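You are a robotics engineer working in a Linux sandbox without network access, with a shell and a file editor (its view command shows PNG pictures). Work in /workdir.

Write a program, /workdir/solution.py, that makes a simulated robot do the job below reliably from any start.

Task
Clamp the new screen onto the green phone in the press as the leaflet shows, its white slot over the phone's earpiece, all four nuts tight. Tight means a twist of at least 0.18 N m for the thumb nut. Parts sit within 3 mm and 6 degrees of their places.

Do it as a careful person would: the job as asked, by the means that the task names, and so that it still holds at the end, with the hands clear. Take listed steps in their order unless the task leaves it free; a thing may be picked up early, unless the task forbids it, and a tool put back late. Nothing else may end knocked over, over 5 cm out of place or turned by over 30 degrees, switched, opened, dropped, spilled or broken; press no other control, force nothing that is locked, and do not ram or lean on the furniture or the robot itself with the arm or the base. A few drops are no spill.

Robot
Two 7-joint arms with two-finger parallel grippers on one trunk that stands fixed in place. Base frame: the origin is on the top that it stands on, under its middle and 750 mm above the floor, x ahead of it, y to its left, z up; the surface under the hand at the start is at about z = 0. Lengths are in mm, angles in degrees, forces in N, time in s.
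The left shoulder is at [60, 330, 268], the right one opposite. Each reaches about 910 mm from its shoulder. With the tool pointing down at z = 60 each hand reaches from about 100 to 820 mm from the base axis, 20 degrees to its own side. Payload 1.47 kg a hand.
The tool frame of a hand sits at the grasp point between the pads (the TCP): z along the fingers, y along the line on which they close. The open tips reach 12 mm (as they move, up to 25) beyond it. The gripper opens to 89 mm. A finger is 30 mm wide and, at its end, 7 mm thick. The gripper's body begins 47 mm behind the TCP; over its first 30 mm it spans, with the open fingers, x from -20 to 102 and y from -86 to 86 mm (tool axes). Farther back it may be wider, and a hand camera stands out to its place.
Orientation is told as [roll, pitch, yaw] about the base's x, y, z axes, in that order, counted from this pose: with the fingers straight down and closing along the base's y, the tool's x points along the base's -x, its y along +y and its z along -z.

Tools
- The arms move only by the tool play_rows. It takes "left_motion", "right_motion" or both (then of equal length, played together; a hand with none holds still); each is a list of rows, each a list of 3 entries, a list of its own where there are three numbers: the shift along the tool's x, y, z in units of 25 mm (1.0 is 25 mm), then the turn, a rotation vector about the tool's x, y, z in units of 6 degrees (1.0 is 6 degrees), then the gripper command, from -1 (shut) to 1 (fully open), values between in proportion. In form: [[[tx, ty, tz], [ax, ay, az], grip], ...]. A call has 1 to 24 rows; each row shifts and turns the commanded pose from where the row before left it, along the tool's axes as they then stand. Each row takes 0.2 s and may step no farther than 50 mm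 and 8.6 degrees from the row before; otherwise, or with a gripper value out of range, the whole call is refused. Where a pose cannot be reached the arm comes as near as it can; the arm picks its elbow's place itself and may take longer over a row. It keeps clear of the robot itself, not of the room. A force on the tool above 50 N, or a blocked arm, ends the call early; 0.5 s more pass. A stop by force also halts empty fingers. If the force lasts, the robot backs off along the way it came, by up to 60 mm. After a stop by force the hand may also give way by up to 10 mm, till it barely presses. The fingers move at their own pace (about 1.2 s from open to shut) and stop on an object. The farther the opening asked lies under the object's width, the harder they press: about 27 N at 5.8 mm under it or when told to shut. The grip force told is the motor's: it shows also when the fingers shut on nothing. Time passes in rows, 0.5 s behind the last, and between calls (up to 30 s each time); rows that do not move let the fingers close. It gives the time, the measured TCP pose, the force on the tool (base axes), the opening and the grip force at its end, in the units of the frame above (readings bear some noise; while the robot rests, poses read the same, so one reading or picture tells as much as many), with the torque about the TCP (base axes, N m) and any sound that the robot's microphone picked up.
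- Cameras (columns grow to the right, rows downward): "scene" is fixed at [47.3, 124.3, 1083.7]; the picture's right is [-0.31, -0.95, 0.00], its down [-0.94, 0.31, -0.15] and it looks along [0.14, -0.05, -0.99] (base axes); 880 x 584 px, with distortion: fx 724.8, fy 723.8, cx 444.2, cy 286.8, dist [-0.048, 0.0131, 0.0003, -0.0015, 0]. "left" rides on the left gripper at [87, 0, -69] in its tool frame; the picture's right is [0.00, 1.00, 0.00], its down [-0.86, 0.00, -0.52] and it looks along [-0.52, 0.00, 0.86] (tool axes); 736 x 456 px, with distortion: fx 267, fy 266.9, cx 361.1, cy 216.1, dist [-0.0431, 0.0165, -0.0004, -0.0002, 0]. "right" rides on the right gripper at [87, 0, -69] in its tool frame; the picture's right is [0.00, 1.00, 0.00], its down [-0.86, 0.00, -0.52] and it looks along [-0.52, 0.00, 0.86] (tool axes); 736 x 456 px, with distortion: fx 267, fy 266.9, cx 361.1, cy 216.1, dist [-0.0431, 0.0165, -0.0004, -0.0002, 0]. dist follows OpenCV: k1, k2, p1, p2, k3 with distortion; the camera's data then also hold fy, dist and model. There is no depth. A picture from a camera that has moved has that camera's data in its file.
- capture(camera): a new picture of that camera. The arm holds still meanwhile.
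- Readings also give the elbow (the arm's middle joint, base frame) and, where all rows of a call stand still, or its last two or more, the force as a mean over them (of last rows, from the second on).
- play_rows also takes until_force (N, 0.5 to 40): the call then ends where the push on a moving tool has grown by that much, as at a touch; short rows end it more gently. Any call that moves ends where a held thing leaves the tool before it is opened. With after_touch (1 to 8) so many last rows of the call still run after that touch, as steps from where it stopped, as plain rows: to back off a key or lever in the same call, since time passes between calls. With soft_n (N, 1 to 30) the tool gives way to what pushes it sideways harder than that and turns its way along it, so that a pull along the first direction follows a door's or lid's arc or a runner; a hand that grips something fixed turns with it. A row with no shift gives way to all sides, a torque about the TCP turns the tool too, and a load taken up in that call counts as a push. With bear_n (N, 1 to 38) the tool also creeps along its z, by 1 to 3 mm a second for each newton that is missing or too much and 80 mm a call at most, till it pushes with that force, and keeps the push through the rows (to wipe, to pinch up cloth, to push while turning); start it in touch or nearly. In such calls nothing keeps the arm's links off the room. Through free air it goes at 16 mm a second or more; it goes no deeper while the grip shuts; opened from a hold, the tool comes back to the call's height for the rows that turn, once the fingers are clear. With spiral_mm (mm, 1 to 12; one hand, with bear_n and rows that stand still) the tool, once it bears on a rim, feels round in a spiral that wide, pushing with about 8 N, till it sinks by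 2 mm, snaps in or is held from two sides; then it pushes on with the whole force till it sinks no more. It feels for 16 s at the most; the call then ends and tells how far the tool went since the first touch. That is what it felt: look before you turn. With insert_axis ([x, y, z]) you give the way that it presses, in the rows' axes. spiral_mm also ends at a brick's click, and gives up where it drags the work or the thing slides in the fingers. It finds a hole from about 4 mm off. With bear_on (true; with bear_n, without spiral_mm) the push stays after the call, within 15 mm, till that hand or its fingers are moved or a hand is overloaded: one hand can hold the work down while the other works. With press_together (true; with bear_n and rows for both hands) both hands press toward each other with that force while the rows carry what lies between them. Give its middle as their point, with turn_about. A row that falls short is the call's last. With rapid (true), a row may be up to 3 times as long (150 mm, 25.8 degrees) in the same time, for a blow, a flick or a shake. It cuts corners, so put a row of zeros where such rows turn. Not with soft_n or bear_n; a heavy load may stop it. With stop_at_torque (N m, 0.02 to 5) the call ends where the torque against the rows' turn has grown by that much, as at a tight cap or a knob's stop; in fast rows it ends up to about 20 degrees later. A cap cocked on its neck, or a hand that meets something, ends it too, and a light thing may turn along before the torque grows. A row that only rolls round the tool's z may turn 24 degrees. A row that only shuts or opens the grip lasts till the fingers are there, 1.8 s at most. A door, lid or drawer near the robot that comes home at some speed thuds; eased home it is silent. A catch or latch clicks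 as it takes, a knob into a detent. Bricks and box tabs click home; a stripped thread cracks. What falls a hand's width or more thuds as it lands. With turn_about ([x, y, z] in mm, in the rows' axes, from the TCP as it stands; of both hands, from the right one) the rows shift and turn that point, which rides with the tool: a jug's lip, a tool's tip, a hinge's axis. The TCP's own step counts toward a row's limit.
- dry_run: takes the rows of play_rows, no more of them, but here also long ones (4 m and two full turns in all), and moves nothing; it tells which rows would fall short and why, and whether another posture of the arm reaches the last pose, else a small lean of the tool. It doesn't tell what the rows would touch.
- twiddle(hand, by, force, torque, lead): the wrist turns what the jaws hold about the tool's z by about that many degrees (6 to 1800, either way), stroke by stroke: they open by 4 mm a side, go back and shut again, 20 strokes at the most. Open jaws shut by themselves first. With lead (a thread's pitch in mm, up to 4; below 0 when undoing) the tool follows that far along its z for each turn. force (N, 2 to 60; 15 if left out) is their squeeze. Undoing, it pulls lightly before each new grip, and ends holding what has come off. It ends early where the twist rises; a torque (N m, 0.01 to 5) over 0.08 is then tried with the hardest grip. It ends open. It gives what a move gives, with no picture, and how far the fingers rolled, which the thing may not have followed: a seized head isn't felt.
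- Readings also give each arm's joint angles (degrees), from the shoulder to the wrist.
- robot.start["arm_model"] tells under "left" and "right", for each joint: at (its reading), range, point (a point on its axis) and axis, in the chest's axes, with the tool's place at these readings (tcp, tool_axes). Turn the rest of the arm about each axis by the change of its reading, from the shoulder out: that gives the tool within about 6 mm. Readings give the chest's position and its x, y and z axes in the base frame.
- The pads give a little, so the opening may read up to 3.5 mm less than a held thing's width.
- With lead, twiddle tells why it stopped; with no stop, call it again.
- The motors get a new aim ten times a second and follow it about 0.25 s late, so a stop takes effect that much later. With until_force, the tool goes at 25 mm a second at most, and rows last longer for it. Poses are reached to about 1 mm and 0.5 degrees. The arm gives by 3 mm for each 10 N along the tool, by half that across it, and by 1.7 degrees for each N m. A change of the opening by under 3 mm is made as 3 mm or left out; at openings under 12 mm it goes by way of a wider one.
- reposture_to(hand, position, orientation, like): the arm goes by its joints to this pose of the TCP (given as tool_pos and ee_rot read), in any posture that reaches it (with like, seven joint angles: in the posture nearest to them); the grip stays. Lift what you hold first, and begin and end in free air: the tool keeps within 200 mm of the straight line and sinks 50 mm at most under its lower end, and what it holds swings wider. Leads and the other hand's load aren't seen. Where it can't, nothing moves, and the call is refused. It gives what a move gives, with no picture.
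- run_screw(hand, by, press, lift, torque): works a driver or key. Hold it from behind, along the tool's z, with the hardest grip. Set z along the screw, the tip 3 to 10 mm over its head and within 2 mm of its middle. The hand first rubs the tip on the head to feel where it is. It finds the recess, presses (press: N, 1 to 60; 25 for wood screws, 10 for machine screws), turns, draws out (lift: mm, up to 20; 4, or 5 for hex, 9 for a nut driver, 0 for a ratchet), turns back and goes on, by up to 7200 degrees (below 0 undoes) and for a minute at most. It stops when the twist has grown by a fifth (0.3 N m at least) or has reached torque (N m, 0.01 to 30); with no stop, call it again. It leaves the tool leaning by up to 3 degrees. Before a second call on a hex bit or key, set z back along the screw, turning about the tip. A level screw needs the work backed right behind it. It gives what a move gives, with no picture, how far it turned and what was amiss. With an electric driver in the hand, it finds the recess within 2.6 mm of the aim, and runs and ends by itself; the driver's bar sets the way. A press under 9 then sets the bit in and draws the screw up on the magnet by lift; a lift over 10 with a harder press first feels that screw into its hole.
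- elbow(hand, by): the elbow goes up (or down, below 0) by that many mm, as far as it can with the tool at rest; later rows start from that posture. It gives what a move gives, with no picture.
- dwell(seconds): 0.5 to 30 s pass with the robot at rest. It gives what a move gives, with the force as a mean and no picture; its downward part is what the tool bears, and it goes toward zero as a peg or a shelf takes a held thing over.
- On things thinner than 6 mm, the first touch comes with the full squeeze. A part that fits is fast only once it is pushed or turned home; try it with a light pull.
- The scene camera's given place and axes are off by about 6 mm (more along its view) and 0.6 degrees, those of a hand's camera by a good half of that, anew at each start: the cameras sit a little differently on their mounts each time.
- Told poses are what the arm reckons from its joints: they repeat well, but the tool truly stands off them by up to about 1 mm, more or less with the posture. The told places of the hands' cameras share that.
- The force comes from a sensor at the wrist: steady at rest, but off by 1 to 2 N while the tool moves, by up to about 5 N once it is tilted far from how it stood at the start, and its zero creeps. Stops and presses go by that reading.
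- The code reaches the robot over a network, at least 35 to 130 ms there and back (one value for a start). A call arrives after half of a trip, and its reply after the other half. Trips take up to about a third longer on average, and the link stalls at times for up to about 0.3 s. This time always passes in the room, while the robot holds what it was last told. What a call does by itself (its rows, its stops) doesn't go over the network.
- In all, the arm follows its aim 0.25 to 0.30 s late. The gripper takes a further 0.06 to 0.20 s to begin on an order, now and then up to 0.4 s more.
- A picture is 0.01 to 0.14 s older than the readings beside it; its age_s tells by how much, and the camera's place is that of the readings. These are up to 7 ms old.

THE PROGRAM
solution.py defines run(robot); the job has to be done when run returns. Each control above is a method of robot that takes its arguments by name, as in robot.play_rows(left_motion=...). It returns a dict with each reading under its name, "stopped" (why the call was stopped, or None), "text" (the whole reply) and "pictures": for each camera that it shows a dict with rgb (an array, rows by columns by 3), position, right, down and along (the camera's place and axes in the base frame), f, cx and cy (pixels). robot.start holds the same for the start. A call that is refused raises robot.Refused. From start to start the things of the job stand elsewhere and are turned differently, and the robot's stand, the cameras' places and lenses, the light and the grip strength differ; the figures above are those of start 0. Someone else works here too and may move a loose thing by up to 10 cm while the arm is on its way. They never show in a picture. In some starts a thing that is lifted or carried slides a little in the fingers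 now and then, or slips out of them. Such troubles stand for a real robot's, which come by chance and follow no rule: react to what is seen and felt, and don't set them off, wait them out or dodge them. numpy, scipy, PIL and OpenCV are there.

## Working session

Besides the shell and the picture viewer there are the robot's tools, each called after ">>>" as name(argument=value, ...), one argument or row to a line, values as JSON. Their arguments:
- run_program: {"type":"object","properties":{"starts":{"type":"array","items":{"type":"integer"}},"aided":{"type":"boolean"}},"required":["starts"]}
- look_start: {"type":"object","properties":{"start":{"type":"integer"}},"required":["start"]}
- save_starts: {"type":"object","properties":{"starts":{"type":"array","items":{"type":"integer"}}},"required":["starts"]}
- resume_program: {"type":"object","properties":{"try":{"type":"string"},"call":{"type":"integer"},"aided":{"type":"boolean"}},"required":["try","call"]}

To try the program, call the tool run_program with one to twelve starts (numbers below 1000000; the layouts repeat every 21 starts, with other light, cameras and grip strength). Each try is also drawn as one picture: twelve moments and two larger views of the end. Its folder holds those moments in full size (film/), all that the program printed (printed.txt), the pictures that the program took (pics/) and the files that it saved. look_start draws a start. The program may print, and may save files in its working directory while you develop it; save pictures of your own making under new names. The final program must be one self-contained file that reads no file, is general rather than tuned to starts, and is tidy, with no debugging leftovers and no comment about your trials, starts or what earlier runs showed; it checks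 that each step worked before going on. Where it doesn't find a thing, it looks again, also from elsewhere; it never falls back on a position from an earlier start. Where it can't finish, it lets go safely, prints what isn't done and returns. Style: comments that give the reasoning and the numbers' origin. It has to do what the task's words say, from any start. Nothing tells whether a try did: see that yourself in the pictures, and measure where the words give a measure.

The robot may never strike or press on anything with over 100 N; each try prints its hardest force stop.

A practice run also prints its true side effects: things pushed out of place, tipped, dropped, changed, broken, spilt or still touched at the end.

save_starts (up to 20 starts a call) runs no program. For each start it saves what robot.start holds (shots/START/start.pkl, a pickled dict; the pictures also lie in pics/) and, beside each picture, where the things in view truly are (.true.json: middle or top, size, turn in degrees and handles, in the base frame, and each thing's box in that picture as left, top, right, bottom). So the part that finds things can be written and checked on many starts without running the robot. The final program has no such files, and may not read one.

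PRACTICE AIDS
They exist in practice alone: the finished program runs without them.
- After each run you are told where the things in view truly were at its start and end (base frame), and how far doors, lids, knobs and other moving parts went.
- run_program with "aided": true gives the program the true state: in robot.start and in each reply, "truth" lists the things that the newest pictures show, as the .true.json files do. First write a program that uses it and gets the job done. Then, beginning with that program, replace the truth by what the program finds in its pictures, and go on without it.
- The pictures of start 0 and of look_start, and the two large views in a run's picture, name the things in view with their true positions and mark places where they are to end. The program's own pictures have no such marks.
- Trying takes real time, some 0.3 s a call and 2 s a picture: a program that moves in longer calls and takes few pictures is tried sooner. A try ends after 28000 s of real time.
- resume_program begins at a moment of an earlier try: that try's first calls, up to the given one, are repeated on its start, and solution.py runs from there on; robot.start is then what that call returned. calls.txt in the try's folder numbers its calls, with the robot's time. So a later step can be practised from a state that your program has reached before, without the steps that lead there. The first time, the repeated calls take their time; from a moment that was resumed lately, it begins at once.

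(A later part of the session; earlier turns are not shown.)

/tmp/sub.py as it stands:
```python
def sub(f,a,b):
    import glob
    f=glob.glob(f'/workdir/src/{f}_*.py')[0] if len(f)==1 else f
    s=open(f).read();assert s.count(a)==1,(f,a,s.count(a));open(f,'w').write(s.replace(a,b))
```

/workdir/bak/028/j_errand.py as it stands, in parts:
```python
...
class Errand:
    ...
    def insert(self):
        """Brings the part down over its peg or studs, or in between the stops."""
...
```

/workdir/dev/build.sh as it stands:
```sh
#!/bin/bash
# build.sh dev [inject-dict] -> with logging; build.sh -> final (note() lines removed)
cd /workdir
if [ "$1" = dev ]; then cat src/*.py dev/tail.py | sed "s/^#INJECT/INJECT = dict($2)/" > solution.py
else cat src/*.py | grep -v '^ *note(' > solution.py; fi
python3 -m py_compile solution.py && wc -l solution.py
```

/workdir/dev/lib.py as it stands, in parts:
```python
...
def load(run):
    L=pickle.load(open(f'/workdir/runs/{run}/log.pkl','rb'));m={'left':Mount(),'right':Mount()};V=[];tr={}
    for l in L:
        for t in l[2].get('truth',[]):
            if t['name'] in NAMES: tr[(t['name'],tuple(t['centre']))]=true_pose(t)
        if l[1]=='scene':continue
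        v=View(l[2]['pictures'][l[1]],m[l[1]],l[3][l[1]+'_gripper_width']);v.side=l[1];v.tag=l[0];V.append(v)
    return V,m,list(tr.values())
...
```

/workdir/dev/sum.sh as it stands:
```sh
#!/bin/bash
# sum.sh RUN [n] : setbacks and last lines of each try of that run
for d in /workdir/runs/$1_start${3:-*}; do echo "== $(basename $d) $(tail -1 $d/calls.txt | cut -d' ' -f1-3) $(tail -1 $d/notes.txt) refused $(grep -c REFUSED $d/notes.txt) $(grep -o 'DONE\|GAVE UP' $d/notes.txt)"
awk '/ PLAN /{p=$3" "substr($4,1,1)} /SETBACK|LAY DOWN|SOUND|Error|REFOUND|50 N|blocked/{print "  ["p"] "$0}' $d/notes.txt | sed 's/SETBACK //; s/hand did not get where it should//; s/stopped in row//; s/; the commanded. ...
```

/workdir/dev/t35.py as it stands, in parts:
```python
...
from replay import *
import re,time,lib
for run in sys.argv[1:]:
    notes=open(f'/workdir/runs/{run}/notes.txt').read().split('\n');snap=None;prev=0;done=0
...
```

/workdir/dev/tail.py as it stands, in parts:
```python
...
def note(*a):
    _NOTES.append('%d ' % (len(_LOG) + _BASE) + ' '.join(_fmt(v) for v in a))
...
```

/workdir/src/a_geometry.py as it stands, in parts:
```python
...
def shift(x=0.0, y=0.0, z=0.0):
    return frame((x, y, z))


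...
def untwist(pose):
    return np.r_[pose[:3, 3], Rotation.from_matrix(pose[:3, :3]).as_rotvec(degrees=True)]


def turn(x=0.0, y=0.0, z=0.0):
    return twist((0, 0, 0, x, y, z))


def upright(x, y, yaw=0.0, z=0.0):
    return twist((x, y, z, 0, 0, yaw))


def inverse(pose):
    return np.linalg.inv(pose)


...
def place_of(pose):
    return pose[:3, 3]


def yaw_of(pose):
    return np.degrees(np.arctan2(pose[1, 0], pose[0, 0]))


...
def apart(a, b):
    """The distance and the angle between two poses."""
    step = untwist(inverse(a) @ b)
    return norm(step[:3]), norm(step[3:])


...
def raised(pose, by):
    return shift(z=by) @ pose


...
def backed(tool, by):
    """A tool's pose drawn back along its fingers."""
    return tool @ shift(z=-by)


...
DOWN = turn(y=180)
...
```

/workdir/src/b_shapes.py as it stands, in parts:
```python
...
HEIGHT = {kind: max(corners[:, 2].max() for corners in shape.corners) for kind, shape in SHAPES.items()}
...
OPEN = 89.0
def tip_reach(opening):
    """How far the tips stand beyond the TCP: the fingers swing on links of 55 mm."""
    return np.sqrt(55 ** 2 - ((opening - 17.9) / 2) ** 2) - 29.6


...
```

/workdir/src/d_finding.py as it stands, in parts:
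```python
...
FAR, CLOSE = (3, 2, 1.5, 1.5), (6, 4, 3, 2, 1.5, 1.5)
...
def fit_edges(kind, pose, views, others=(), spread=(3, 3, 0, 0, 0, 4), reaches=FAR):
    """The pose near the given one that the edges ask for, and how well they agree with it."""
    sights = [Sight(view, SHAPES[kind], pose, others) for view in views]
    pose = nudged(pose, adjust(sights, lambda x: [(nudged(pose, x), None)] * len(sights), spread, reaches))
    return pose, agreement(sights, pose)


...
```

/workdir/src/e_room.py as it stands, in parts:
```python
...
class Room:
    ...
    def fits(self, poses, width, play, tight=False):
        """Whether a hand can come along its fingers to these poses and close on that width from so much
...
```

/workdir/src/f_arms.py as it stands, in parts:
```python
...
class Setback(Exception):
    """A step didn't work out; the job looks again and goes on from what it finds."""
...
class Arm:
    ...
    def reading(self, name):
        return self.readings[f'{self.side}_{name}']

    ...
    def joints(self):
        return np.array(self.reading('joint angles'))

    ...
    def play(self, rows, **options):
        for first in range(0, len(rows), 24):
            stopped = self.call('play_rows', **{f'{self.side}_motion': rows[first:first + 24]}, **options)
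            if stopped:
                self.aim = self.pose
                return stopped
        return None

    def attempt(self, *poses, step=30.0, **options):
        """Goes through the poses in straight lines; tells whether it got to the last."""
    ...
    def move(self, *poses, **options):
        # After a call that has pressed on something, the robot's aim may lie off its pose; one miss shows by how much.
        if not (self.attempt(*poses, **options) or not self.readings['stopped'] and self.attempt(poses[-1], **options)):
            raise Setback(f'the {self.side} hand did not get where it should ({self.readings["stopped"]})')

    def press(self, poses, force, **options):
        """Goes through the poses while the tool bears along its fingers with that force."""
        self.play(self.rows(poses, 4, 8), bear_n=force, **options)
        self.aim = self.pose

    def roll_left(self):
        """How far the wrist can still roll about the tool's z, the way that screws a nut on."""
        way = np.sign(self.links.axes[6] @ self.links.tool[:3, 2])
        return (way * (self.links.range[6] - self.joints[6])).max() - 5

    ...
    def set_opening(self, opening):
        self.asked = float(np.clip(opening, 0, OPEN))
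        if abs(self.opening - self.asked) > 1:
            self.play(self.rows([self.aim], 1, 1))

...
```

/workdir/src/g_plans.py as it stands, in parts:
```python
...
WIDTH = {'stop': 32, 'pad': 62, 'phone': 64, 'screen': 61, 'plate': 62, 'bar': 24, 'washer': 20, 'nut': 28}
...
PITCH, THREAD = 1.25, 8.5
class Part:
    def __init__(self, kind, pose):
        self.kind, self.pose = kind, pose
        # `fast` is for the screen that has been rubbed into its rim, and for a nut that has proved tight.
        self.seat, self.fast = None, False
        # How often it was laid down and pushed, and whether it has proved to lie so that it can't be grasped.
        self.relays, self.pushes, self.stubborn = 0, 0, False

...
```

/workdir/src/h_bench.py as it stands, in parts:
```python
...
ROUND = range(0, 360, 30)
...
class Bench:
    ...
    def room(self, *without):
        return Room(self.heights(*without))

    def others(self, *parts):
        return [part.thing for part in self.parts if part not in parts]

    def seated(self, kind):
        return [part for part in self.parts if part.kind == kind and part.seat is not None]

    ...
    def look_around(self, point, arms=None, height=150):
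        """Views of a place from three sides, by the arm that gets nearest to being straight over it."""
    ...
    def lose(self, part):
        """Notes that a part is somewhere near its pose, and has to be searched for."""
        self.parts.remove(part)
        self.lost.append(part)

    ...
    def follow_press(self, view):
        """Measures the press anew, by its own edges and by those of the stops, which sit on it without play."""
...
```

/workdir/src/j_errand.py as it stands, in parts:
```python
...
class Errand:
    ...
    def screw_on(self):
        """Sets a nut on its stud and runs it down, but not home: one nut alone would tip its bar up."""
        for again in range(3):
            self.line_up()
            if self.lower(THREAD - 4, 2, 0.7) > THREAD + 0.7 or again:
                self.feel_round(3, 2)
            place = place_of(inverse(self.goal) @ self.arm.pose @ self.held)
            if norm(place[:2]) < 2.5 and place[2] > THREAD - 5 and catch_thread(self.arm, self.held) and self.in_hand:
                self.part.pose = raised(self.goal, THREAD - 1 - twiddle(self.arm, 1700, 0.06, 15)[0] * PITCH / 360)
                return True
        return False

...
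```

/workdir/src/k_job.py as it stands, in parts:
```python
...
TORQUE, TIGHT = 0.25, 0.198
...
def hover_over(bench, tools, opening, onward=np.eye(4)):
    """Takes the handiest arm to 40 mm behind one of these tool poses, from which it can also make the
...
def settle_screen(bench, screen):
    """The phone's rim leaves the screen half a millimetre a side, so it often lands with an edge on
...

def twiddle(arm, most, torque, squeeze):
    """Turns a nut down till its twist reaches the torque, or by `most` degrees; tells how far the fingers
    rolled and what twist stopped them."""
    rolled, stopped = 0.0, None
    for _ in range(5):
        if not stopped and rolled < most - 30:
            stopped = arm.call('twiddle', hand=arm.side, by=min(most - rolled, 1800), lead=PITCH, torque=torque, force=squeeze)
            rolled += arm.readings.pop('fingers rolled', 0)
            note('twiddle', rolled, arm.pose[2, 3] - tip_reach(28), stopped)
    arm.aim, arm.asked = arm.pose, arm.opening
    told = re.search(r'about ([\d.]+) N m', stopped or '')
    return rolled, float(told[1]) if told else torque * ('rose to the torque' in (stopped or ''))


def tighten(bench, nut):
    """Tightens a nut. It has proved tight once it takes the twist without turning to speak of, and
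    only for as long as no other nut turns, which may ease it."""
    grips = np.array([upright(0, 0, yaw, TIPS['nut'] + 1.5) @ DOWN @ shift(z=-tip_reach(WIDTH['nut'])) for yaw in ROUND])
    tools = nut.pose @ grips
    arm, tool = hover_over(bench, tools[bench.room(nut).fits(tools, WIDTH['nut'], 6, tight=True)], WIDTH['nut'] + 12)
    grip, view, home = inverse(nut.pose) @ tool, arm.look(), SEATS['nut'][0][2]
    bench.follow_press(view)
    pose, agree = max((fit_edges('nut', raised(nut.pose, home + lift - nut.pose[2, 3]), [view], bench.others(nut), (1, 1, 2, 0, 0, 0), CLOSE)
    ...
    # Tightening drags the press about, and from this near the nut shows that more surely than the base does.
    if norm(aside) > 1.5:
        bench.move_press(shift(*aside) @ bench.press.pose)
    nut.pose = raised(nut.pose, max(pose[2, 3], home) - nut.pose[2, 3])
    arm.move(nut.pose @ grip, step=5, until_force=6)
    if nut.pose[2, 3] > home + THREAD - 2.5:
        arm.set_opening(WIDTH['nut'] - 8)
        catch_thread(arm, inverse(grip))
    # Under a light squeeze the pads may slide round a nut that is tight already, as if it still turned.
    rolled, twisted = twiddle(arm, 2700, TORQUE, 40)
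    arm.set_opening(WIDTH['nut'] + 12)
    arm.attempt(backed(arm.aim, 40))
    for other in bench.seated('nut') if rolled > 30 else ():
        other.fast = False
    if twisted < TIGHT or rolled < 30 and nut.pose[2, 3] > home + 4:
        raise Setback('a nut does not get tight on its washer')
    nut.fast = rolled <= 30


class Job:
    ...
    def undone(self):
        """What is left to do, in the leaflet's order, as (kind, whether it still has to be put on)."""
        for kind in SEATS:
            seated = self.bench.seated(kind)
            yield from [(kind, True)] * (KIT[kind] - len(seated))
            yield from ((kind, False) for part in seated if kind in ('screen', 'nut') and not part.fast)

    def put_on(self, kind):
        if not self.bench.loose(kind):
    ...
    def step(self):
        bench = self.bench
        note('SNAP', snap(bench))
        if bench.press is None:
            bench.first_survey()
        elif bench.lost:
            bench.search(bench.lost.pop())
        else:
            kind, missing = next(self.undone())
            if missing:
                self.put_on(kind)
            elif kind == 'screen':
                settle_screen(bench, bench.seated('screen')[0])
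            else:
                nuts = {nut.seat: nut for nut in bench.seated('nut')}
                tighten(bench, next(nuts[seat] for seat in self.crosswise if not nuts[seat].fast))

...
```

```bash
cd /workdir; cat > dev/t60.py <<'E'
import pickle,sys
st,log=pickle.load(open(f'runs/{sys.argv[1]}/rec.pkl','rb'))
a,b=int(sys.argv[2]),int(sys.argv[3])
for i in range(a,min(b,len(log))):
    n,k,r=log[i]
    if isinstance(r,str): print(i+1,n,'REFUSED',r[:80]); continue
    if n in('capture','dry_run'): print(i+1,n); continue
    side=k.get('hand') or ('left' if 'left_motion' in k else 'right')
    opts={x:y for x,y in k.items() if x not in('left_motion','right_motion','hand','position','orientation','like')}
    print(i+1,n,len(k.get(side+'_motion',[])),opts,'t',r['time_s'],r[side+'_tool_pos'],r[side+'_ee_rot'],'F',r[side+'_wrist_force'],'T',r[side+'_torque'],'w',r[side+'_gripper_width'],r[side+'_finger_force'],[round(x) for x in r[side+'_joint angles']],(r['stopped'] or '')[:60])
E
python3 dev/t60.py 054_start320 643 660; python3 dev/t60.py 052_start316 552 560; python3 - <<'E'
import pickle
st,log=pickle.load(open('/workdir/runs/052_start316/rec.pkl','rb'))
print(log[555][2]['text'][:900]); print(log[-1][2]['time_s'])
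E
```

```text
644 play_rows 1 {} t 1985.8 [405.2, 414.8, 126.1] [0.0, 0.1, -127.2] F [0.3, -1.3, -0.1] T [0.17, 0.07, 0.01] w 41.3 0.0 [-22, -13, 9, 149, 3, 44, 37] 
645 reposture_to 0 {} t 1987.0 [308.9, 416.1, 124.2] [0.1, 0.3, -120.4] F [0.5, -1.3, 0.1] T [0.18, 0.11, 0.0] w 41.3 0.0 [-21, -34, 2, 166, 2, 48, 39] 
646 capture
647 play_rows 8 {'until_force': 6} t 1989.4 [309.8, 416.4, 85.8] [0.1, 0.2, -119.9] F [0.4, -1.3, 0.2] T [0.17, 0.1, 0.01] w 41.3 0.0 [-21, -27, 3, 169, 2, 38, 40] 
648 twiddle 0 {'by': 1800, 'lead': 1.25, 'torque': 0.25, 'force': 40} t 2050.0 [309.0, 414.9, 83.4] [0.4, 0.4, -1.2] F [0.4, -1.3, 0.2] T [0.17, 0.08, -0.01] w 41.9 0.0 [20, -34, -46, 167, -36, 45, -174] 
649 twiddle 0 {'by': 1800, 'lead': 1.25, 'torque': 0.25, 'force': 40} t 2071.5 [309.3, 416.1, 83.1] [0.0, -0.1, 177.9] F [0.2, -1.4, 0.2] T [0.2, 0.06, -0.01] w 41.3 0.2 [-11, -26, -10, 168, -7, 38, -16] the twist at the wrist rose to the torque asked for
650 play_rows 1 {} t 2072.3 [309.3, 416.1, 83.1] [0.0, -0.1, 177.9] F [0.3, -1.4, 0.2] T [0.18, 0.07, -0.01] w 41.3 0.0 [-11, -26, -10, 168, -7, 38, -16] 
651 play_rows 2 {} t 2073.6 [309.1, 416.0, 123.1] [-0.1, 0.0, 177.9] F [0.1, -1.1, -0.2] T [0.16, 0.04, -0.01] w 41.3 0.0 [-11, -34, -9, 166, -7, 48, -16] 
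652 play_rows 1 {} t 2074.5 [309.2, 416.2, 122.9] [0.0, -0.1, 177.9] F [0.1, -1.3, 0.0] T [0.17, 0.05, 0.0] w 41.3 0.0 [-11, -34, -9, 166, -7, 48, -16] 
653 play_rows 2 {} t 2075.5 [309.5, 416.0, 170.0] [-0.1, 0.0, 178.0] F [0.2, -1.2, 0.1] T [0.16, 0.07, -0.01] w 41.3 0.0 [-11, -40, -8, 161, -6, 59, -16] 
654 reposture_to 0 {} t 2077.7 [404.2, 337.0, 124.4] [0.1, 0.1, 179.4] F [0.1, -1.3, 0.1] T [0.18, 0.06, -0.01] w 41.3 0.2 [-2, -15, 1, 151, 1, 44, -2] 
655 capture
656 play_rows 9 {'until_force': 6} t 2081.0 [406.3, 335.7, 84.7] [0.1, 0.1, 180.0] F [0.1, -1.7, 0.3] T [0.22, 0.05, 0.0] w 41.3 0.0 [-2, -9, 1, 153, 1, 35, -2] 
657 twiddle 0 {'by': 1800, 'lead': 1.25, 'torque': 0.25, 'force': 40} t 2094.2 [406.8, 335.0, 84.4] [0.0, 0.2, 162.8] F [0.2, -1.3, 0.1] T [0.18, 0.07, -0.01] w 41.9 0.1 [-1, -8, 0, 153, 0, 35, -18] the twist at the wrist rose to the torque asked for
658 play_rows 1 {} t 2095.6 [406.8, 335.0, 84.4] [0.0, 0.2, 162.8] F [0.3, -1.3, 0.2] T [0.18, 0.09, 0.0] w 39.0 0.1 [-1, -8, 0, 153, 0, 35, -18] 
659 play_rows 2 {} t 2096.7 [406.4, 335.1, 124.2] [-0.1, 0.2, 162.9] F [0.4, -1.5, -0.1] T [0.19, 0.1, -0.01] w 39.0 0.1 [-1, -15, 0, 151, 0, 44, -18] 
660 reposture_to 0 {} t 2098.0 [310.7, 334.2, 125.3] [-0.2, 0.1, 150.2] F [0.4, -1.4, 0.1] T [0.19, 0.08, -0.01] w 39.0 0.0 [1, -38, -2, 168, -2, 50, -29] 
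553 reposture_to 0 {} t 1346.2 [284.6, 351.2, 126.2] [0.2, -0.2, -159.4] F [0.1, 0.8, 1.0] T [-0.1, -0.02, 0.01] w 41.5 0.1 [-43, -56, 41, 169, 37, 65, -14] 
554 capture
555 play_rows 9 {'until_force': 6} t 1348.8 [284.5, 350.8, 86.1] [0.0, -0.1, -159.6] F [0.6, 0.2, 0.7] T [-0.03, 0.05, 0.01] w 41.5 0.1 [-39, -47, 44, 173, 40, 52, -13] 
556 twiddle 0 {'by': 1800, 'lead': 1.25, 'torque': 0.25} t 1398.9 [283.4, 351.3, 84.2] [0.1, -0.1, 156.3] F [0.7, 0.1, 0.8] T [-0.02, 0.08, 0.02] w 40.8 0.1 [0, -38, -7, 176, -7, 43, -25] the twist at the wrist rose to the torque asked for
557 play_rows 2 {} t 1400.1 [283.3, 351.5, 124.9] [0.1, -0.1, 156.3] F [0.6, -0.1, 1.1] T [0.01, 0.06, 0.01] w 40.8 0.0 [0, -46, -7, 172, -6, 54, -25] 
558 reposture_to 0 {} t 1402.4 [406.5, 374.5, 126.0] [0.3, -0.2, 170.3] F [0.5, 0.1, 1.0] T [-0.01, 0.05, 0.02] w 40.8 0.0 [-6, -14, -1, 150, 0, 44, -17] 
559 capture
560 play_rows 9 {'until_force': 6} t 1405.8 [408.2, 373.5, 85.5] [0.2, -0.1, 170.3] F [0.8, 0.3, 1.2] T [-0.05, 0.09, 0.01] w 40.8 0.1 [-6, -8, -1, 152, 0, 36, -17] 
time_s: 1398.9
left_tool_pos: [283.4, 351.3, 84.2]
left_ee_rot: [0.1, -0.1, 156.3]
left_wrist_force: [0.7, 0.1, 0.8]
left_mean force: [0.48, -0.01, 0.78]
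left_torque: [-0.02, 0.08, 0.02]
left_gripper_width: 40.8
left_finger_force: 0.1
left_joint angles: [-0.1, -38.4, -7.4, 175.5, -6.6, 43.0, -24.7]
left_elbow: [-81.0, 336.8, 530.0]
right_tool_pos: [318.4, -699.7, 340.0]
right_ee_rot: [-0.1, -0.2, 125.0]
right_wrist_force: [-0.7, -0.5, 0.4]
right_mean force: [-0.59, -0.3, 0.44]
right_torque: [0.07, -0.12, 0.0]
right_gripper_width: 37.7
right_finger_force: 0.1
right_joint angles: [-53.0, -5.3, -1.9, 104.4, -0.1, 81.1, 0.0]
right_elbow: [74.1, -350.9, 565.0]
chest position: [-0.1, 0.0, 267.9]
chest axes: [[1.0, 0.0, 0.0], [0.0, 1.0, 0.0], [0.0, 0.0, 1.0]]
fingers rolled: 385.0
strokes: 6
stopped: the twist at the wrist rose to the torque asked for
1614.3
```

```bash
cd /workdir; awk '$1>=600' runs/054_start320/notes.txt | grep " press \|twiddle [0-9]" | cut -c1-70 | paste - - | cut -c1-150 | head -30; echo; awk '$1>=550' runs/052_start316/notes.txt | grep " press \|twiddle [0-9]" | cut -c1-70 | paste - - | cut -c1-150; grep -l stop_at_torque runs/*/calls.txt | head
```

```text
600 twiddle 372 61 the twist at the wrist rose to the torque asked for	604 press [1.7 1.00 -0.09] 0.20 0.77
606 twiddle 667 61 None	607 twiddle 1425 62 None
608 twiddle 2265 59 None	609 twiddle 2700 59 None
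614 press [-1.1 0.20 0.24] -0.15 0.56	616 twiddle 306 59 the twist at the wrist rose to the torque asked for
619 press [0.55 -0.09 -0.32] 0.28 0.70	621 twiddle 392 57 the twist at the wrist rose to the torque asked for
626 press [-1.3 0.34 -0.34] -0.64 0.55	628 twiddle 83 59 the twist at the wrist rose to the torque asked for
632 press [1.0 1.2 0.49] 0.13 0.68	634 twiddle 53 60 the twist at the wrist rose to the torque asked for
639 press [-0.24 1.0 -0.30] 0.16 0.67	641 twiddle 1.0 61 the twist at the wrist rose to the torque asked for
646 press [0.41 -0.20 -0.02] -0.23 0.70	648 twiddle 781 59 None
649 twiddle 782 59 the twist at the wrist rose to the torque asked for	655 press [-0.16 0.39 0.42] -0.04 0.51
657 twiddle 10.0 60 the twist at the wrist rose to the torque asked fo	661 press [1.7 0.87 -0.12] 0.00 0.65
663 twiddle 10.0 59 the twist at the wrist rose to the torque asked fo	667 press [-0.41 -0.34 0.04] 0.12 0.59
669 twiddle 136 57 the twist at the wrist rose to the torque asked for	675 press [0.28 -0.06 -0.03] 0.13 0.78
677 twiddle 727 60 the twist at the wrist rose to the torque asked for	682 press [-0.65 1.1 -0.29] -0.80 0.59
684 twiddle 1.0 61 the twist at the wrist rose to the torque asked for	689 press [1.3 0.83 0.02] 0.20 0.56
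691 twiddle 60 62 the twist at the wrist rose to the torque asked for	696 press [-0.92 -0.11 0.28] 0.59 0.64
698 twiddle 1.0 61 the twist at the wrist rose to the torque asked for	703 press [0.25 0.51 0.03] 0.51 0.63
705 twiddle 20 59 the twist at the wrist rose to the torque asked for	709 press [-1.2 -0.19 -0.57] 0.30 0.53
711 twiddle 143 62 the twist at the wrist rose to the torque asked for	715 press [0.90 -0.14 0.19] -0.18 0.59
717 twiddle 51 60 the twist at the wrist rose to the torque asked for	722 press [-0.28 0.83 0.31] -0.09 0.65
724 twiddle 21 60 the twist at the wrist rose to the torque asked for	728 press [0.53 -0.39 -0.03] 0.37 0.77
730 twiddle 10.0 59 the twist at the wrist rose to the torque asked fo	734 press [-0.40 0.68 -0.14] -0.84 0.60
736 twiddle 1.0 60 the twist at the wrist rose to the torque asked for	741 press [1.5 1.3 0.26] 0.32 0.58
743 twiddle 1.0 61 the twist at the wrist rose to the torque asked for	

551 press [0.63 0.33 -0.01] -0.60 0.84	554 press [-0.43 -0.04 -0.03] -0.54 0.85
556 twiddle 385 59 the twist at the wrist rose to the torque asked for	559 press [0.63 0.40 -0.15] -0.57 0.87
561 twiddle 349 58 the twist at the wrist rose to the torque asked for	566 press [0.43 -0.03 -0.06] -0.64 0.74
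568 twiddle 383 59 the twist at the wrist rose to the torque asked for	571 press [-0.06 0.23 0.20] -0.16 0.75
573 twiddle 394 59 the twist at the wrist rose to the torque asked for	576 press [0.60 -0.50 -0.25] -0.38 0.80
578 twiddle 1.0 59 the twist at the wrist rose to the torque asked for	583 press [0.26 0.21 0.03] -0.56 0.83
585 twiddle 1.0 60 the twist at the wrist rose to the torque asked for	590 press [0.30 -0.12 0.04] -0.16 0.83
592 twiddle 1.0 59 the twist at the wrist rose to the torque asked for	598 press [-0.47 0.49 0.19] -0.16 0.80
600 twiddle 1.0 59 the twist at the wrist rose to the torque asked for	
```

```bash
cd /workdir; sed -n 100,177p src/e_room.py; grep -n "re\.\(search\|match\|sub\)" src/*.py; python3 - <<'E'
import pickle
st,log=pickle.load(open('/workdir/runs/052_start316/rec.pkl','rb'))
print(st['arm_model']['left']['range'],st['arm_model']['right']['range'])
E
cat dev/sub.py
```

```text
def widen(heights, by):
    size = 2 * int(np.ceil(by / CELL)) + 1
    return cv2.dilate(heights, cv2.getStructuringElement(cv2.MORPH_ELLIPSE, (size, size)))


def lattice(xs, ys, zs):
    return np.array(list(itertools.product(xs, ys, zs)), float)


@functools.lru_cache(maxsize=None)
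def hand_points(opening):
    """Points on the fingers' ends, and on the rest of the hand and the wrist, in the tool frame."""
    tips, rest = [], []
    for k, (low, high) in enumerate(finger_sections(opening)):
        for share in (0, 0.25, 0.5, 0.75, 1) if k == 1 else (0, 0.5):
            half, inner, outer, z = np.add(low, share * np.subtract(high, low))
            ys = np.linspace(inner, outer, 2 if share % 0.5 else 3 if k < 2 else 4)
            (tips if k < 2 else rest).append(lattice(np.linspace(-half, half, 7 if k < 2 and share in (0, 0.5) else 3), np.r_[ys, -ys], [z]))
    rest.append(lattice(np.linspace(-36, 36, 5), np.linspace(-52, 52, 7), (-47, -100, -150)))
    rest.append(lattice(np.linspace(50, 104, 4), (-22, 0, 22), (-50, -95)))
    rest += [at_height(disc(84, sides=12), z) for z in (-190, -230, -270)]
    return np.concatenate(tips), np.concatenate(rest)


def underside(kind):
    """Points on a part, near enough to each other that no stud on the widened map gets between them."""
    corners = np.concatenate(SHAPES[kind].corners)
    low, high = corners.min(0), corners.max(0)
    return lattice(*(np.linspace(a, b, int((b - a) / 18) + 2) for a, b in zip(low, high)))


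# From this far behind a grasp the camera sees all of a part between the fingers.
HOVER = 75.0


def placed(points, poses):
    """The points in each of the poses."""
    return points @ np.swapaxes(poses[:, :3, :3], 1, 2) + poses[:, None, :3, 3]


def heights_at(heights, places):
    cells = np.clip(cells_of(places).round().astype(int), 0, np.array(heights.shape) - 1)
    return heights[cells[..., 0], cells[..., 1]]


class Room:
    """Tells how far a hand is from what stands on the table."""

    def __init__(self, heights):
        self.bare, self.near, self.wide = heights, widen(heights, 3), widen(heights, 10)

    def headroom(self, heights, points, poses, duck=False, fingers=False):
        """For each pose, how far the points stay above the map; below 0 they are in something.

        Only what ducks may be under the overhang or a column's berth: all else has to be free to go straight up.
        """
        places = placed(points, poses)
        covered = ((places > OVERHANG[0]) & (places < OVERHANG[1]))[..., :3 if duck else 2].all(-1)
        ground = np.maximum(heights_at(heights, places), covered * OVERHANG[1, 2])
        for x, y in COLUMNS if fingers else ():
            ground[(np.hypot(places[..., 0] - x, places[..., 1] - y) < BERTH) & (places[..., 2] > BERTH_FROM * duck)] = TALL
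        return (places[..., 2] - ground).min(1)

    def fits(self, poses, width, play, tight=False):
        """Whether a hand can come along its fingers to these poses and close on that width from so much
        play on each side: the fingers closely, the rest with room."""
        (tips, rest), (closing, _) = hand_points(round(width + 2 * play)), hand_points(round(width + play))
        free = np.ones(len(poses), bool)
        for back in (0, 5, 10, 18, 30, 45, 60, HOVER):
            way, duck = backed(poses[free], back), back < HOVER
            free[free] = ((self.headroom(self.bare if tight else self.near, np.r_[tips, closing], way, duck, True) > -0.5)
                          & (self.headroom(self.near if tight else self.wide, rest, way, duck) > 4))
        return free

    def clearance(self, poses, opening, load=np.zeros((0, 3)), closely=False):
        """The headroom of a travelling hand, with the points of its load."""
        heights, (tips, rest) = self.bare if closely else self.wide, hand_points(round(opening))
        return np.minimum(self.headroom(heights, tips, poses, fingers=True), self.headroom(heights, np.r_[rest, load], poses))
src/k_job.py:121:    told = re.search(r'about ([\d.]+) N m', stopped or '')
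[[-175.0, 175.0], [-116.0, 118.0], [-175.0, 175.0], [-3.0, 181.0], [-175.0, 175.0], [-95.0, 178.0], [-175.0, 175.0]] [[-175.0, 175.0], [-116.0, 118.0], [-175.0, 175.0], [-3.0, 181.0], [-175.0, 175.0], [-95.0, 178.0], [-175.0, 175.0]]
def sub(f,a,b):
    import glob
    f=glob.glob(f'/workdir/src/{f}_*.py')[0] if len(f)==1 else f
    s=open(f).read();assert s.count(a)==1,(f,a,s.count(a));open(f,'w').write(s.replace(a,b))
```

```bash
cd /workdir; grep -n "plain" src/*.py | cut -c1-200; cat > dev/e60.py <<'E'
import sys; sys.path.insert(0,'dev')
from sub import sub
s=open('src/k_job.py').read()
a=s.index('def twiddle'); b=s.index('def tighten')
s=s[:a]+'''def turn_nut(arm, most, torque, pace):
    """Turns the nut between the fingers down, stroke by stroke and at `pace` degrees a row, till its twist reaches
    the torque or by `most` degrees. Tells how far it turned, and the twist that the wrist felt at last."""
    (x, y, z), turned, twisted, stopped = place_of(arm.aim), 0.0, 0.0, None
    while not stopped and twisted < torque and turned < most - 10:
        stroke = min(most - turned, 24 * pace, 170)
        arm.set_opening(WIDTH['nut'] + 10)
        # Near the wrist's limit the robot swings its elbow about instead, so a stroke ends well short of it.
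        arm.roll(min(arm.roll_left() - stroke - 80, 0), 20)
        # The fingers follow the nut down its thread.
        arm.move(upright(x, y, yaw_of(arm.aim @ DOWN), z - turned * PITCH / 360) @ DOWN)
        start, slack = arm.pose, arm.reading('torque')[2]
        arm.set_opening(WIDTH['nut'] - 8)
        if abs(arm.opening - WIDTH['nut']) > 4.5:
            raise Setback('the fingers did not get hold of a nut')
        stopped = arm.roll(stroke, pace, stop_at_torque=torque)
        turned += max(untwist(inverse(start) @ arm.pose)[5], pace)
        twisted = arm.reading('torque')[2] - slack
        note('stroke', turned, twisted, arm.opening, arm.reading('wrist_force'), arm.pose[2, 3] - tip_reach(28), arm.joints[[2, 3, 6]])
    return turned, twisted


'''+s[b:]
open('src/k_job.py','w').write(s)
sub('k','''    # Under a light squeeze the pads may slide round a nut that is tight already, as if it still turned.
    rolled, twisted = twiddle(arm, 2700, TORQUE, 40)
    arm.set_opening(WIDTH['nut'] + 12)
    arm.attempt(backed(arm.aim, 40))
    for other in bench.seated('nut') if rolled > 30 else ():
        other.fast = False
    if twisted < TIGHT or rolled < 30 and nut.pose[2, 3] > home + 4:
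        raise Setback('a nut does not get tight on its washer')
    nut.fast = rolled <= 30
''','''    try:
        # Two turns more than its height asks for: that is known to 2 mm, and the pad gives.
        turned, twisted = turn_nut(arm, (nut.pose[2, 3] - home) / PITCH * 360 + 720, TORQUE, 5)
    finally:
        arm.set_opening(WIDTH['nut'] + 12)
        arm.attempt(backed(arm.aim, 40))
    for other in bench.seated('nut') if turned > 30 else ():
        other.fast = False
    if twisted < TIGHT or turned < 30 and nut.pose[2, 3] > home + 4:
        raise Setback('a nut does not get tight on its washer')
    nut.fast = turned <= 30


def push_down(bench, stop):
    """The fingertips bear on a stop's socket, and tell by their height whether it is down on the base."""
    stop.pushes += 1
    if stop.pushes % 4 == 0:
        bench.lose(stop)
        raise Setback('a stop does not sit on its peg')
    # The tips keep to the socket's outer corner, clear of the stack.
    tools = np.array([stop.pose @ upright(3, 3, yaw, HEIGHT['stop']) @ DOWN @ shift(z=-tip_reach(6)) for yaw in ROUND])
    arm, tool = hover_over(bench, tools[bench.room(stop).fits(tools, 4, 1, tight=True)], 6)
    arm.attempt(raised(tool, -3), step=3, until_force=2)
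    arm.press([arm.aim] * 8, 8)
    stop.fast = abs(arm.pose[2, 3] - tool[2, 3]) < 2
    note('PUSH DOWN', stop.seat, arm.pose[2, 3] - tool[2, 3], arm.reading('wrist_force'))
    arm.attempt(backed(arm.aim, 40))


def check_stops(bench):
    """Nothing holds the stops down, so they are looked over once more when all else is done. Of one that
    sits right, some 0.8 of the edges show in their places."""
    views = bench.look_around(place_of(bench.press.pose), height=130)
    for view in views:
        bench.follow_press(view)
    for stop in bench.seated('stop') if views else ():
        pose, agree = fit_edges('stop', stop.pose, views, bench.others(stop), (1.5, 1.5, 1.5, 2, 2, 2), CLOSE)
        note('STOP CHECK', stop.seat, untwist(inverse(stop.pose) @ pose), agree)
        stop.fast = stop.fast or agree > 0.55 and apart(pose, stop.pose)[0] < 2
    for stop in bench.seated('stop'):
        if not stop.fast:
            push_down(bench, stop)
''')
sub('k','''            yield from ((kind, False) for part in seated if kind in ('screen', 'nut') and not part.fast)
''','''            yield from ((kind, False) for part in seated if kind in ('screen', 'nut') and not part.fast)
        yield from (('stop', False) for stop in self.bench.seated('stop') if not stop.fast)
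''')
sub('k','''                settle_screen(bench, bench.seated('screen')[0])
            else:''','''                settle_screen(bench, bench.seated('screen')[0])
            elif kind == 'stop':
                check_stops(bench)
            else:''')
sub('j',"twiddle(self.arm, 1700, 0.06, 15)[0]","turn_nut(self.arm, 1700, 0.08, 20)[0]")
sub('a',"import re\n","")
sub('f','''    def roll_left(self):''','''    def roll(self, angle, pace, **options):
        """Rolls the tool about its z; rows that do nothing else may turn by up to 24 degrees."""
        count = int(np.ceil(abs(angle) / pace))
        self.aim = self.aim @ turn(z=angle)
        return self.play([[[0, 0, 0], [0, 0, angle / count / 6], 2 * self.asked / OPEN - 1] for _ in range(count)], **options)

    def roll_left(self):''')
sub('g',"# `fast` is for the screen that has been rubbed into its rim, and for a nut that has proved tight.","# `fast` is for a screen that was rubbed into its rim, a nut that proved tight, and a stop that was checked at last.")
E
python3 dev/e60.py; dev/build.sh dev; sed -n 1,94p src/i_planner.py | grep -n "nut" | cut -c1-200; grep -n "'nut'" src/g_plans.py | cut -c1-200
```

```text
src/c_vision.py:100:        plain = self.colour(COLOUR[kind])
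src/c_vision.py:101:        own = self.cache.get(kind, plain)
src/c_vision.py:102:        self.cache['sought'] = np.where(self.cover(press) > 0, own, np.maximum(own, plain))
src/c_vision.py:190:        # The step in the light, relative to the light there: about 1 for a plain edge.
src/f_arms.py:96:        # Seeds: the plain posture and, for goals near the arm's own foot, the elbow swung to either
src/g_plans.py:38:Grasp = collections.namedtuple('Grasp', 'tool width onset span cost plain bearing')
src/g_plans.py:112:    """The tool's poses in the part's frame, with the tips reaching past a thin part or not. Only plain ones, square to a
src/g_plans.py:128:                    plain = square and abs(x) < 28 and yaw % 90 * (kind == 'stop') == 0 and pose[2, 2] > 0.998
src/g_plans.py:130:                    found.append(Grasp(tool, width, tool, width, cost + extra, plain, bearing))
src/g_plans.py:152:def pick_options(arm, part, room, rail_yaw, plain):
src/g_plans.py:157:    open_grasps = {k: grasp for k, grasp in enumerate(offered) if grasp.plain or not plain}
src/g_plans.py:170:    return sorted((Pick(cost + strain, (arm.side, spot, k, plain), grasp, opening, posture)
src/i_planner.py:18:            arm, trial, pick_options(arm, trial, room, bench.rail_yaw, plain=True), lambda grasp: goals, room, True)]
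src/i_planner.py:41:        """For each arm its few best grasps, plain or not, by which the part can be laid down."""
src/i_planner.py:45:                      for pick in pick_options(arm, part, room, self.bench.rail_yaw, plain=False))
2704 solution.py
7:WIDTH = {'stop': 32, 'pad': 62, 'phone': 64, 'screen': 61, 'plate': 62, 'bar': 24, 'washer': 20, 'nut': 28}
13:TIPS = {'stop': 4.0, 'pad': 1.5, 'phone': 1.5, 'screen': -2.7, 'plate': 2.0, 'bar': 2.5, 'washer': -1.5, 'nut': 4.0}
15:GRIP_HEIGHT = {**{kind: height / 2 for kind, height in HEIGHT.items()}, 'nut': 11.0}
19:ENTRY = {'stop': PEG_TOP, **dict.fromkeys(STACK, BASE_TOP + HEIGHT['stop']), **dict.fromkeys(('bar', 'washer', 'nut'), STUD_TOP)}
84:    if kind not in ('washer', 'nut'):
102:                + [(aside, deep, 2) for aside in (10, -10) if kind in ('stop', 'nut', 'washer') and width > 10])
139:    for out in np.array([(1, 0, 0), (-1, 0, 0), (0, 1, 0), (0, -1, 0)]) if kind not in ('nut', 'stop') else ():
```

```bash
cd /workdir; sed -n 110,175p src/g_plans.py
```

```text
def grasps(kind, pose, rail_yaw, past):
    """The tool's poses in the part's frame, with the tips reaching past a thin part or not. Only plain ones, square to a
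    level part, are sure enough for the press; the others are for getting a part out of a tight place or back on its feet."""
    floor = max(lowest_point(kind, pose), 0) + (TIPS[kind] if past else np.clip(TIPS[kind], 0.7, 1.5))
    bearing = TIPS[kind] < 0 and not past and lean_of(pose) < 3
    found = []
    for (x, y, yaw, width, cost, leans), way in itertools.product(pinches(kind, pose, rail_yaw, past), (1, -1)):
        closing = way * (pose @ turn(z=yaw))[:3, 0]
        down = -pose[:3, 2] * np.sign(pose[2, 2]) if lean_of(pose) < 40 else unit(closing * closing[2] - (0, 0, 1))
        pinch = frame(apply(pose, (x, y, GRIP_HEIGHT[kind])), np.c_[np.cross(closing, down), closing, down])
        for lean in way * np.array(leans) if abs(closing[2]) < 0.65 and (len(leans) > 2 or not tipped(pose)) else ():
            for aside, depth, extra in finger_places(kind, width, lean, pinch[2, 3] - floor):
                tips = pinch @ turn(y=lean) @ shift(aside, 0, depth)
                tips = raised(tips, max(floor - lowest_tip(tips, width), 0))
                # Raised clear of the table, the pads must still cover a third of the part's sides.
                if (inverse(tips) @ pinch)[2, 3] < HEIGHT[kind] / 6:
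                    square = lean == aside == 0 or kind == 'screen'
                    plain = square and abs(x) < 28 and yaw % 90 * (kind == 'stop') == 0 and pose[2, 2] > 0.998
                    tool = inverse(pose) @ tips @ shift(z=-tip_reach(width))
                    found.append(Grasp(tool, width, tool, width, cost + extra, plain, bearing))
    return found


def face_grasps(kind, pose):
    """A flat part that has fallen on its edge, or against the studs, stands too steeply for the fingers to get at its
    lower edge. They take it by its faces, up to 14 mm down from its upper edge. The hand may stand up to 36 degrees
    steeper than the part, which then swings in line with the fingers."""
    found, half, width, depth = [], SHAPES[kind].corners[0].max(0), HEIGHT[kind], min(14, 0.4 * WIDTH[kind])
    for out in np.array([(1, 0, 0), (-1, 0, 0), (0, 1, 0), (0, -1, 0)]) if kind not in ('nut', 'stop') else ():
        along = np.cross((0, 0, 1), out)
        for share, cant in itertools.product((0, 0.25, -0.25, 0.5, -0.5), (0, 18, 36)) if pose[2, :3] @ out > 0.35 else ():
            middle = frame((out + share * along + (0, 0, 0.5)) * half - depth / 2 * out, np.c_[-along, (0, 0, 1), -out])
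            span = width / np.cos(np.radians(cant)) + depth * np.tan(np.radians(cant))
            for roll in (0, 180):
                tool = turn(z=roll) @ shift(z=depth / 2 - tip_reach(width))
                onset = middle @ turn(x=cant * np.sign(pose[2, 2])) @ tool
                if (pose @ onset)[2, 2] < -0.45:
                    found.append(Grasp(middle @ tool, width, onset, span, 2 + 3 * abs(share) + cant / 12, False, False))
    return found


def pick_options(arm, part, room, rail_yaw, plain):
    """The grasps that the arm can make, the easiest first."""
    # A thin part that has fallen on something may have room under its edges, as on its stand.
    depths = {on_support(part.kind, part.pose), TIPS[part.kind] < 0 and lowest_point(part.kind, part.pose) > 3}
    offered = [grasp for past in depths for grasp in grasps(part.kind, part.pose, rail_yaw, past)] + face_grasps(part.kind, part.pose)
    open_grasps = {k: grasp for k, grasp in enumerate(offered) if grasp.plain or not plain}
    fitting = []
    # The fingers come in with 6 mm of play on each side, or with less where neighbours are close.
    for (play, cost), span in itertools.product(((6, 0), (3, 1.5), (2, 4)), {grasp.span for grasp in open_grasps.values()}):
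        keys = [k for k, grasp in open_grasps.items() if grasp.span == span]
        tools = np.reshape([part.pose @ open_grasps[k].onset for k in keys], (-1, 4, 4))
        for k in itertools.compress(keys, room.fits(tools, span, play, tight=play < 3)):
            grasp = open_grasps.pop(k)
            fitting.append((grasp.cost + cost, k, grasp, span + 2 * play))
    if not fitting:
        return []
    postures, strains = arm.approaches(np.array([part.pose @ grasp.onset for _, _, grasp, _ in fitting]))
    spot = tuple((place_of(part.pose) // 20).tolist())
    return sorted((Pick(cost + strain, (arm.side, spot, k, plain), grasp, opening, posture)
                   for (cost, k, grasp, opening), posture, strain in zip(fitting, postures, strains) if strain < np.inf),
                  key=lambda pick: pick.cost)


def pair_up(arm, part, picks, goals_for, room, seated):
```

```bash
cd /workdir; cat > dev/e61.py <<'E'
import sys; sys.path.insert(0,'dev')
from sub import sub
sub('k','''        arm.move(upright(x, y, yaw_of(arm.aim @ DOWN), z - turned * PITCH / 360) @ DOWN)
        start, slack = arm.pose, arm.reading('torque')[2]
        arm.set_opening(WIDTH['nut'] - 8)
        if abs(arm.opening - WIDTH['nut']) > 4.5:
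            raise Setback('the fingers did not get hold of a nut')
''','''        arm.attempt(upright(x, y, yaw_of(arm.aim @ DOWN), z - turned * PITCH / 360) @ DOWN)
        start, slack = arm.pose, arm.reading('torque')[2]
        arm.set_opening(WIDTH['nut'] - 8)
        if abs(arm.opening - WIDTH['nut']) > 4.5:
            return turned, 0.0
''')
sub('k','''    try:
        # Two turns more than its height asks for: that is known to 2 mm, and the pad gives.
        turned, twisted = turn_nut(arm, (nut.pose[2, 3] - home) / PITCH * 360 + 720, TORQUE, 5)
    finally:
        arm.set_opening(WIDTH['nut'] + 12)
        arm.attempt(backed(arm.aim, 40))
''','''    # Up to two turns more than its height asks for: that is known to 2 mm, and the pad gives.
    turned, twisted = turn_nut(arm, (nut.pose[2, 3] - home) / PITCH * 360 + 720, TORQUE, 5)
    arm.set_opening(WIDTH['nut'] + 12)
    arm.attempt(backed(arm.aim, 40))
''')
E
python3 dev/e61.py; dev/build.sh dev
```

```text
2702 solution.py
```

>>> run_program(
  starts=[320],
)

```text
start 320: the program ran to its end; ended at 1806 s after 1069 calls; force stops 1, the hardest at 50 N; side effects: none; picture: runs/055_start320/film.png
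truly, at the start (base frame, mm): press base middle [357.0, 375.0, 32.0], turned -90.0 degrees; corner stop middle [216.0, 507.0, 10.0], turned -148.0 degrees; corner stop middle [183.0, 429.0, 10.0], turned 103.0 degrees; corner stop middle [473.0, 343.0, 10.0], turned 32.0 degrees; corner stop middle [284.0, 509.0, 10.0], turned 76.0 degrees; silicone pad middle [467.0, 170.0, 3.0], turned -90.0 degrees; screenless phone middle [103.0, 524.0, 4.0], turned 101.0 degrees; new screen middle [354.0, 580.0, 13.0], turned -90.0 degrees; press plate middle [440.0, 575.0, 5.0], turned -90.0 degrees; clamp bar middle [360.0, 203.0, 6.0], turned -41.0 degrees; clamp bar middle [178.0, 223.0, 6.0], turned 136.0 degrees; thick washer middle [247.0, 102.0, 12.0], turned -87.0 degrees; thick washer middle [292.0, 103.0, 12.0], turned -90.0 degrees; thick washer middle [342.0, 103.0, 12.0], turned -90.0 degrees; thick washer middle [392.0, 103.0, 12.0], turned -90.0 degrees; thumb nut middle [283.0, 40.0, 8.0], turned 99.0 degrees
truly, at the end (base frame, mm): press base middle [358.0, 374.0, 32.0], turned -90.0 degrees; corner stop middle [392.0, 306.0, 28.0], turned -91.0 degrees; corner stop middle [327.0, 306.0, 24.0], turned 177.0 degrees; corner stop middle [326.0, 442.0, 24.0], turned 91.0 degrees; corner stop middle [391.0, 442.0, 24.0], turned 2.0 degrees; screenless phone middle [360.0, 374.0, 23.0], turned -90.0 degrees; press plate middle [359.0, 372.0, 33.0], turned -90.0 degrees; clamp bar middle [358.0, 335.0, 44.0], turned -90.0 degrees; clamp bar middle [359.0, 414.0, 44.0], turned -90.0 degrees; thick washer middle [311.0, 413.0, 51.0], turned -34.0 degrees; thick washer middle [406.0, 414.0, 52.0], turned -51.0 degrees; thick washer middle [407.0, 334.0,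 52.0], turned -59.0 degrees; thumb nut middle [407.0, 334.0, 62.0], turned 143.0 degrees; thumb nut middle [310.0, 334.0, 61.0], turned -15.0 degrees; thumb nut middle [310.0, 414.0, 61.0], turned -2.0 degrees; thumb nut middle [406.0, 414.0, 62.0], turned -161.0 degrees
Not done (a nut does not get tight on its washer): 4 nut to make fast, 4 stop to make fast
```

```bash
cd /workdir; dev/sum.sh 055 12; grep -n "stroke\|NUT\|STOP \|CATCH" runs/055_start320/notes.txt | grep -v "it sank" | cut -d: -f2- | cut -c1-150 | head -90
```

```text
== 055_start320 1063 1806.2 s cpu 80 refused 6 GAVE UP
  [bar r] 283 there is no free way for the right hand
  [bar r] 293 there is no free way for the right hand
  [nut r] 573 the right  ( 4 : the held thing left the tool; the c
  [nut r] 580 REFOUND nut [80 66 14.1] 90 None 0.73 []
  [nut r] 681 there is no free way for the right hand
  [nut r] 684 the nut can be neither grasped nor slid clear
  [nut r] 687 there is no free way for the right hand
  [nut r] 690 the nut can be neither grasped nor slid clear
  [nut r] 690 no hand can take the nut
  [nut r] 735 REFOUND nut [76 48 14.1] 90 None 0.52 []
  [nut r] 735 the nut can be neither grasped nor slid clear
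  [nut r] 745 the nut is not where it was
430 CATCH 0 True 59 59 [0.50 -2.9 0.90]
436 stroke 170 0.01 28 [0.20 -2.7 0.30] 63 [-34 153 -89]
441 stroke 340 0.02 27 [-2.5 -0.10 1.6] 62 [-33 153 -90]
446 stroke 510 0.01 27 [-1.9 0.50 0.30] 61 [-35 153 -89]
451 stroke 680 0.03 28 [-1.6 3.3 0.20] 60 [-33 153 -91]
456 stroke 850 0.03 27 [-2.6 1.4 0.30] 60 [-36 153 -89]
461 stroke 1020 0.03 27 [-2.0 3.0 0.20] 59 [-34 153 -91]
466 stroke 1190 0.03 28 [0.10 5.3 0.30] 59 [-33 153 -90]
471 stroke 1360 0.02 26 [-1.8 5.0 0.10] 57 [-32 153 -91]
476 stroke 1530 0.03 27 [-1.3 3.7 0.30] 58 [-31 153 -90]
481 stroke 1700 0.01 28 [0.20 5.1 0.50] 57 [-31 153 -90]
503 CATCH 0 True 61 61 [0.20 -0.20 0.20]
509 stroke 169 0.03 27 [-0.90 4.6 0.50] 63 [-38 151 -90]
514 stroke 339 0.03 27 [-1.9 2.9 0.60] 62 [-37 151 -91]
519 stroke 509 0.03 28 [-0.50 2.8 0.50] 62 [-36 151 -90]
524 stroke 679 0.03 28 [-0.80 2.9 0.50] 62 [-36 151 -90]
529 stroke 849 0.02 27 [-2.0 2.1 0.50] 60 [-36 151 -90]
534 stroke 1020 0.02 27 [-1.5 2.8 0.60] 60 [-36 151 -91]
539 stroke 1190 0.02 28 [-0.90 3.0 0.40] 60 [-35 151 -90]
544 stroke 1360 0.01 27 [-2.0 -0.10 0.50] 59 [-35 151 -90]
549 stroke 1530 0.03 27 [-2.4 0.80 0.60] 58 [-35 151 -90]
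554 stroke 1699 0.04 28 [-0.30 2.9 0.50] 58 [-35 151 -90]
571 STOP play_rows 4 (right hand): the held thing left the tool; the commanded pose is now the measured one
617 CATCH 0 True 61 61 [1.6 -3.6 1.2]
623 stroke 170 0.03 27 [1.7 -4.2 0.50] 64 [-36 167 -86]
628 stroke 340 0.02 28 [-1.6 4.8 0.40] 63 [-36 167 -90]
633 stroke 510 0.03 26 [-0.60 7.0 0.50] 62 [-36 167 -90]
638 stroke 680 0.02 27 [-2.6 9.2 0.50] 61 [-36 167 -90]
643 stroke 850 0.04 27 [0.50 4.7 0.50] 60 [-36 167 -91]
648 stroke 1020 0.01 27 [-3.3 5.3 0.50] 60 [-35 167 -90]
653 stroke 1189 0.03 27 [-1.2 4.6 0.40] 59 [-35 168 -90]
658 stroke 1359 0.01 27 [-0.70 3.7 0.20] 59 [-35 168 -90]
663 stroke 1529 0.01 27 [-1.4 4.0 0.60] 59 [-34 168 -90]
668 stroke 1699 0.02 27 [-1.1 3.6 0.60] 58 [-34 168 -90]
848 STOP play_rows 11 (left hand): the held thing left the tool; the commanded pose is now the measured one
874 STOP play_rows 2 (left hand): the force on the tool passed its limit at 50 N (the readings are from after the stop); the comm
876 CATCH 0 True 61 61 [0.90 -1.3 0.70]
882 stroke 170 0.05 27 [-3.5 -2.4 1.0] 64 [-43 169 -80]
887 stroke 341 0.05 27 [-5.9 -2.2 0.50] 62 [-45 168 -89]
892 stroke 510 0.04 27 [-5.8 1.6 2.4] 62 [-45 168 -91]
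897 stroke 680 0.01 28 [-2.6 0.00 0.60] 62 [-43 169 -90]
902 stroke 850 0.04 26 [-3.5 1.3 0.70] 60 [-44 169 -90]
907 stroke 1020 0.04 28 [-4.7 2.1 1.4] 61 [-44 168 -91]
912 stroke 1190 0.03 28 [-4.0 1.6 0.50] 60 [-43 169 -90]
917 stroke 1360 -0.01 26 [-2.6 4.5 0.60] 59 [-42 169 -91]
922 stroke 1530 0.03 27 [-2.3 1.7 0.50] 58 [-41 169 -91]
927 stroke 1700 0.03 28 [-4.5 2.2 0.40] 57 [-41 169 -90]
933 NUT 0 [-0.07 -0.10] 55 0.87
939 stroke 120 0.03 27 [0.90 -1.0 0.40] 60 [-2.0 168 -89]
944 stroke 240 0.06 27 [0.60 -5.0 1.6] 60 [-2.1 168 -90]
949 stroke 360 0.03 27 [4.3 -5.5 0.40] 59 [-2.8 169 -90]
954 STOP play_rows 24 (left hand): the torque grew by the amount asked; the commanded pose is now the measured one
954 stroke 476 0.11 27 [0.50 -1.1 0.20] 58 [-1.5 169 -86]
959 NUT 2 [-0.41 -0.32] 56 0.89
965 stroke 120 0.02 27 [2.6 -4.3 0.30] 62 [-0.70 153 -90]
970 stroke 240 0.03 27 [1.0 -0.90 0.80] 61 [-2.1 153 -90]
975 stroke 360 -0.01 27 [0.70 -0.20 0.70] 60 [-3.1 153 -90]
980 stroke 480 0.14 27 [1.2 -0.80 0.40] 60 [-3.9 153 -89]
985 STOP play_rows 5 (left hand): the torque grew by the amount asked; the commanded pose is now the measured one
985 stroke 492 0.06 27 [0.30 -1.3 0.70] 60 [5.5 153 16.4]
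989 NUT 1 [2.4 -0.15] 55 0.94
995 stroke 120 -0.01 27 [1.4 -0.20 0.40] 60 [-24 170 -76]
1000 stroke 240 0.04 27 [0.90 -5.5 0.60] 60 [-27 170 -88]
1005 stroke 360 0.05 26 [2.3 -4.9 0.30] 60 [-27 170 -90]
1010 stroke 480 0.11 28 [3.0 -0.60 0.40] 60 [-26 170 -90]
1015 stroke 600 0.01 28 [0.40 -1.1 0.60] 59 [-25 170 -90]
1020 stroke 720 0.09 28 [0.50 -1.3 0.50] 58 [-26 170 -89]
1025 stroke 839 0.18 28 [2.1 -0.90 0.40] 57 [-25 171 -90]
1030 stroke 959 0.22 28 [2.0 0.00 0.10] 57 [-25 170 -90]
1035 stroke 1079 0.24 27 [2.2 -0.70 0.50] 57 [-26 171 -89]
1040 stroke 1137 0.17 28 [-0.30 -1.4 1.7] 56 [-25 171 -90]
1045 NUT 3 [0.81 0.36] 56 0.87
1051 stroke 119 0.04 27 [2.7 6.2 0.20] 62 [-2.2 151 -89]
1056 STOP play_rows 21 (left hand): the torque grew by the amount asked; the commanded pose is now the measured one
1056 stroke 218 0.05 27 [1.1 -2.4 0.00] 61 [-2.5 151 -69]
1060 NUT 0 [1.5 0.89] 56 0.83
1066 STOP play_rows 11 (left hand): the torque grew by the amount asked; the commanded pose is now the measured one
1066 stroke 51 -0.10 26 [0.70 -0.70 0.20] 61 [10.8 168 -27]
```

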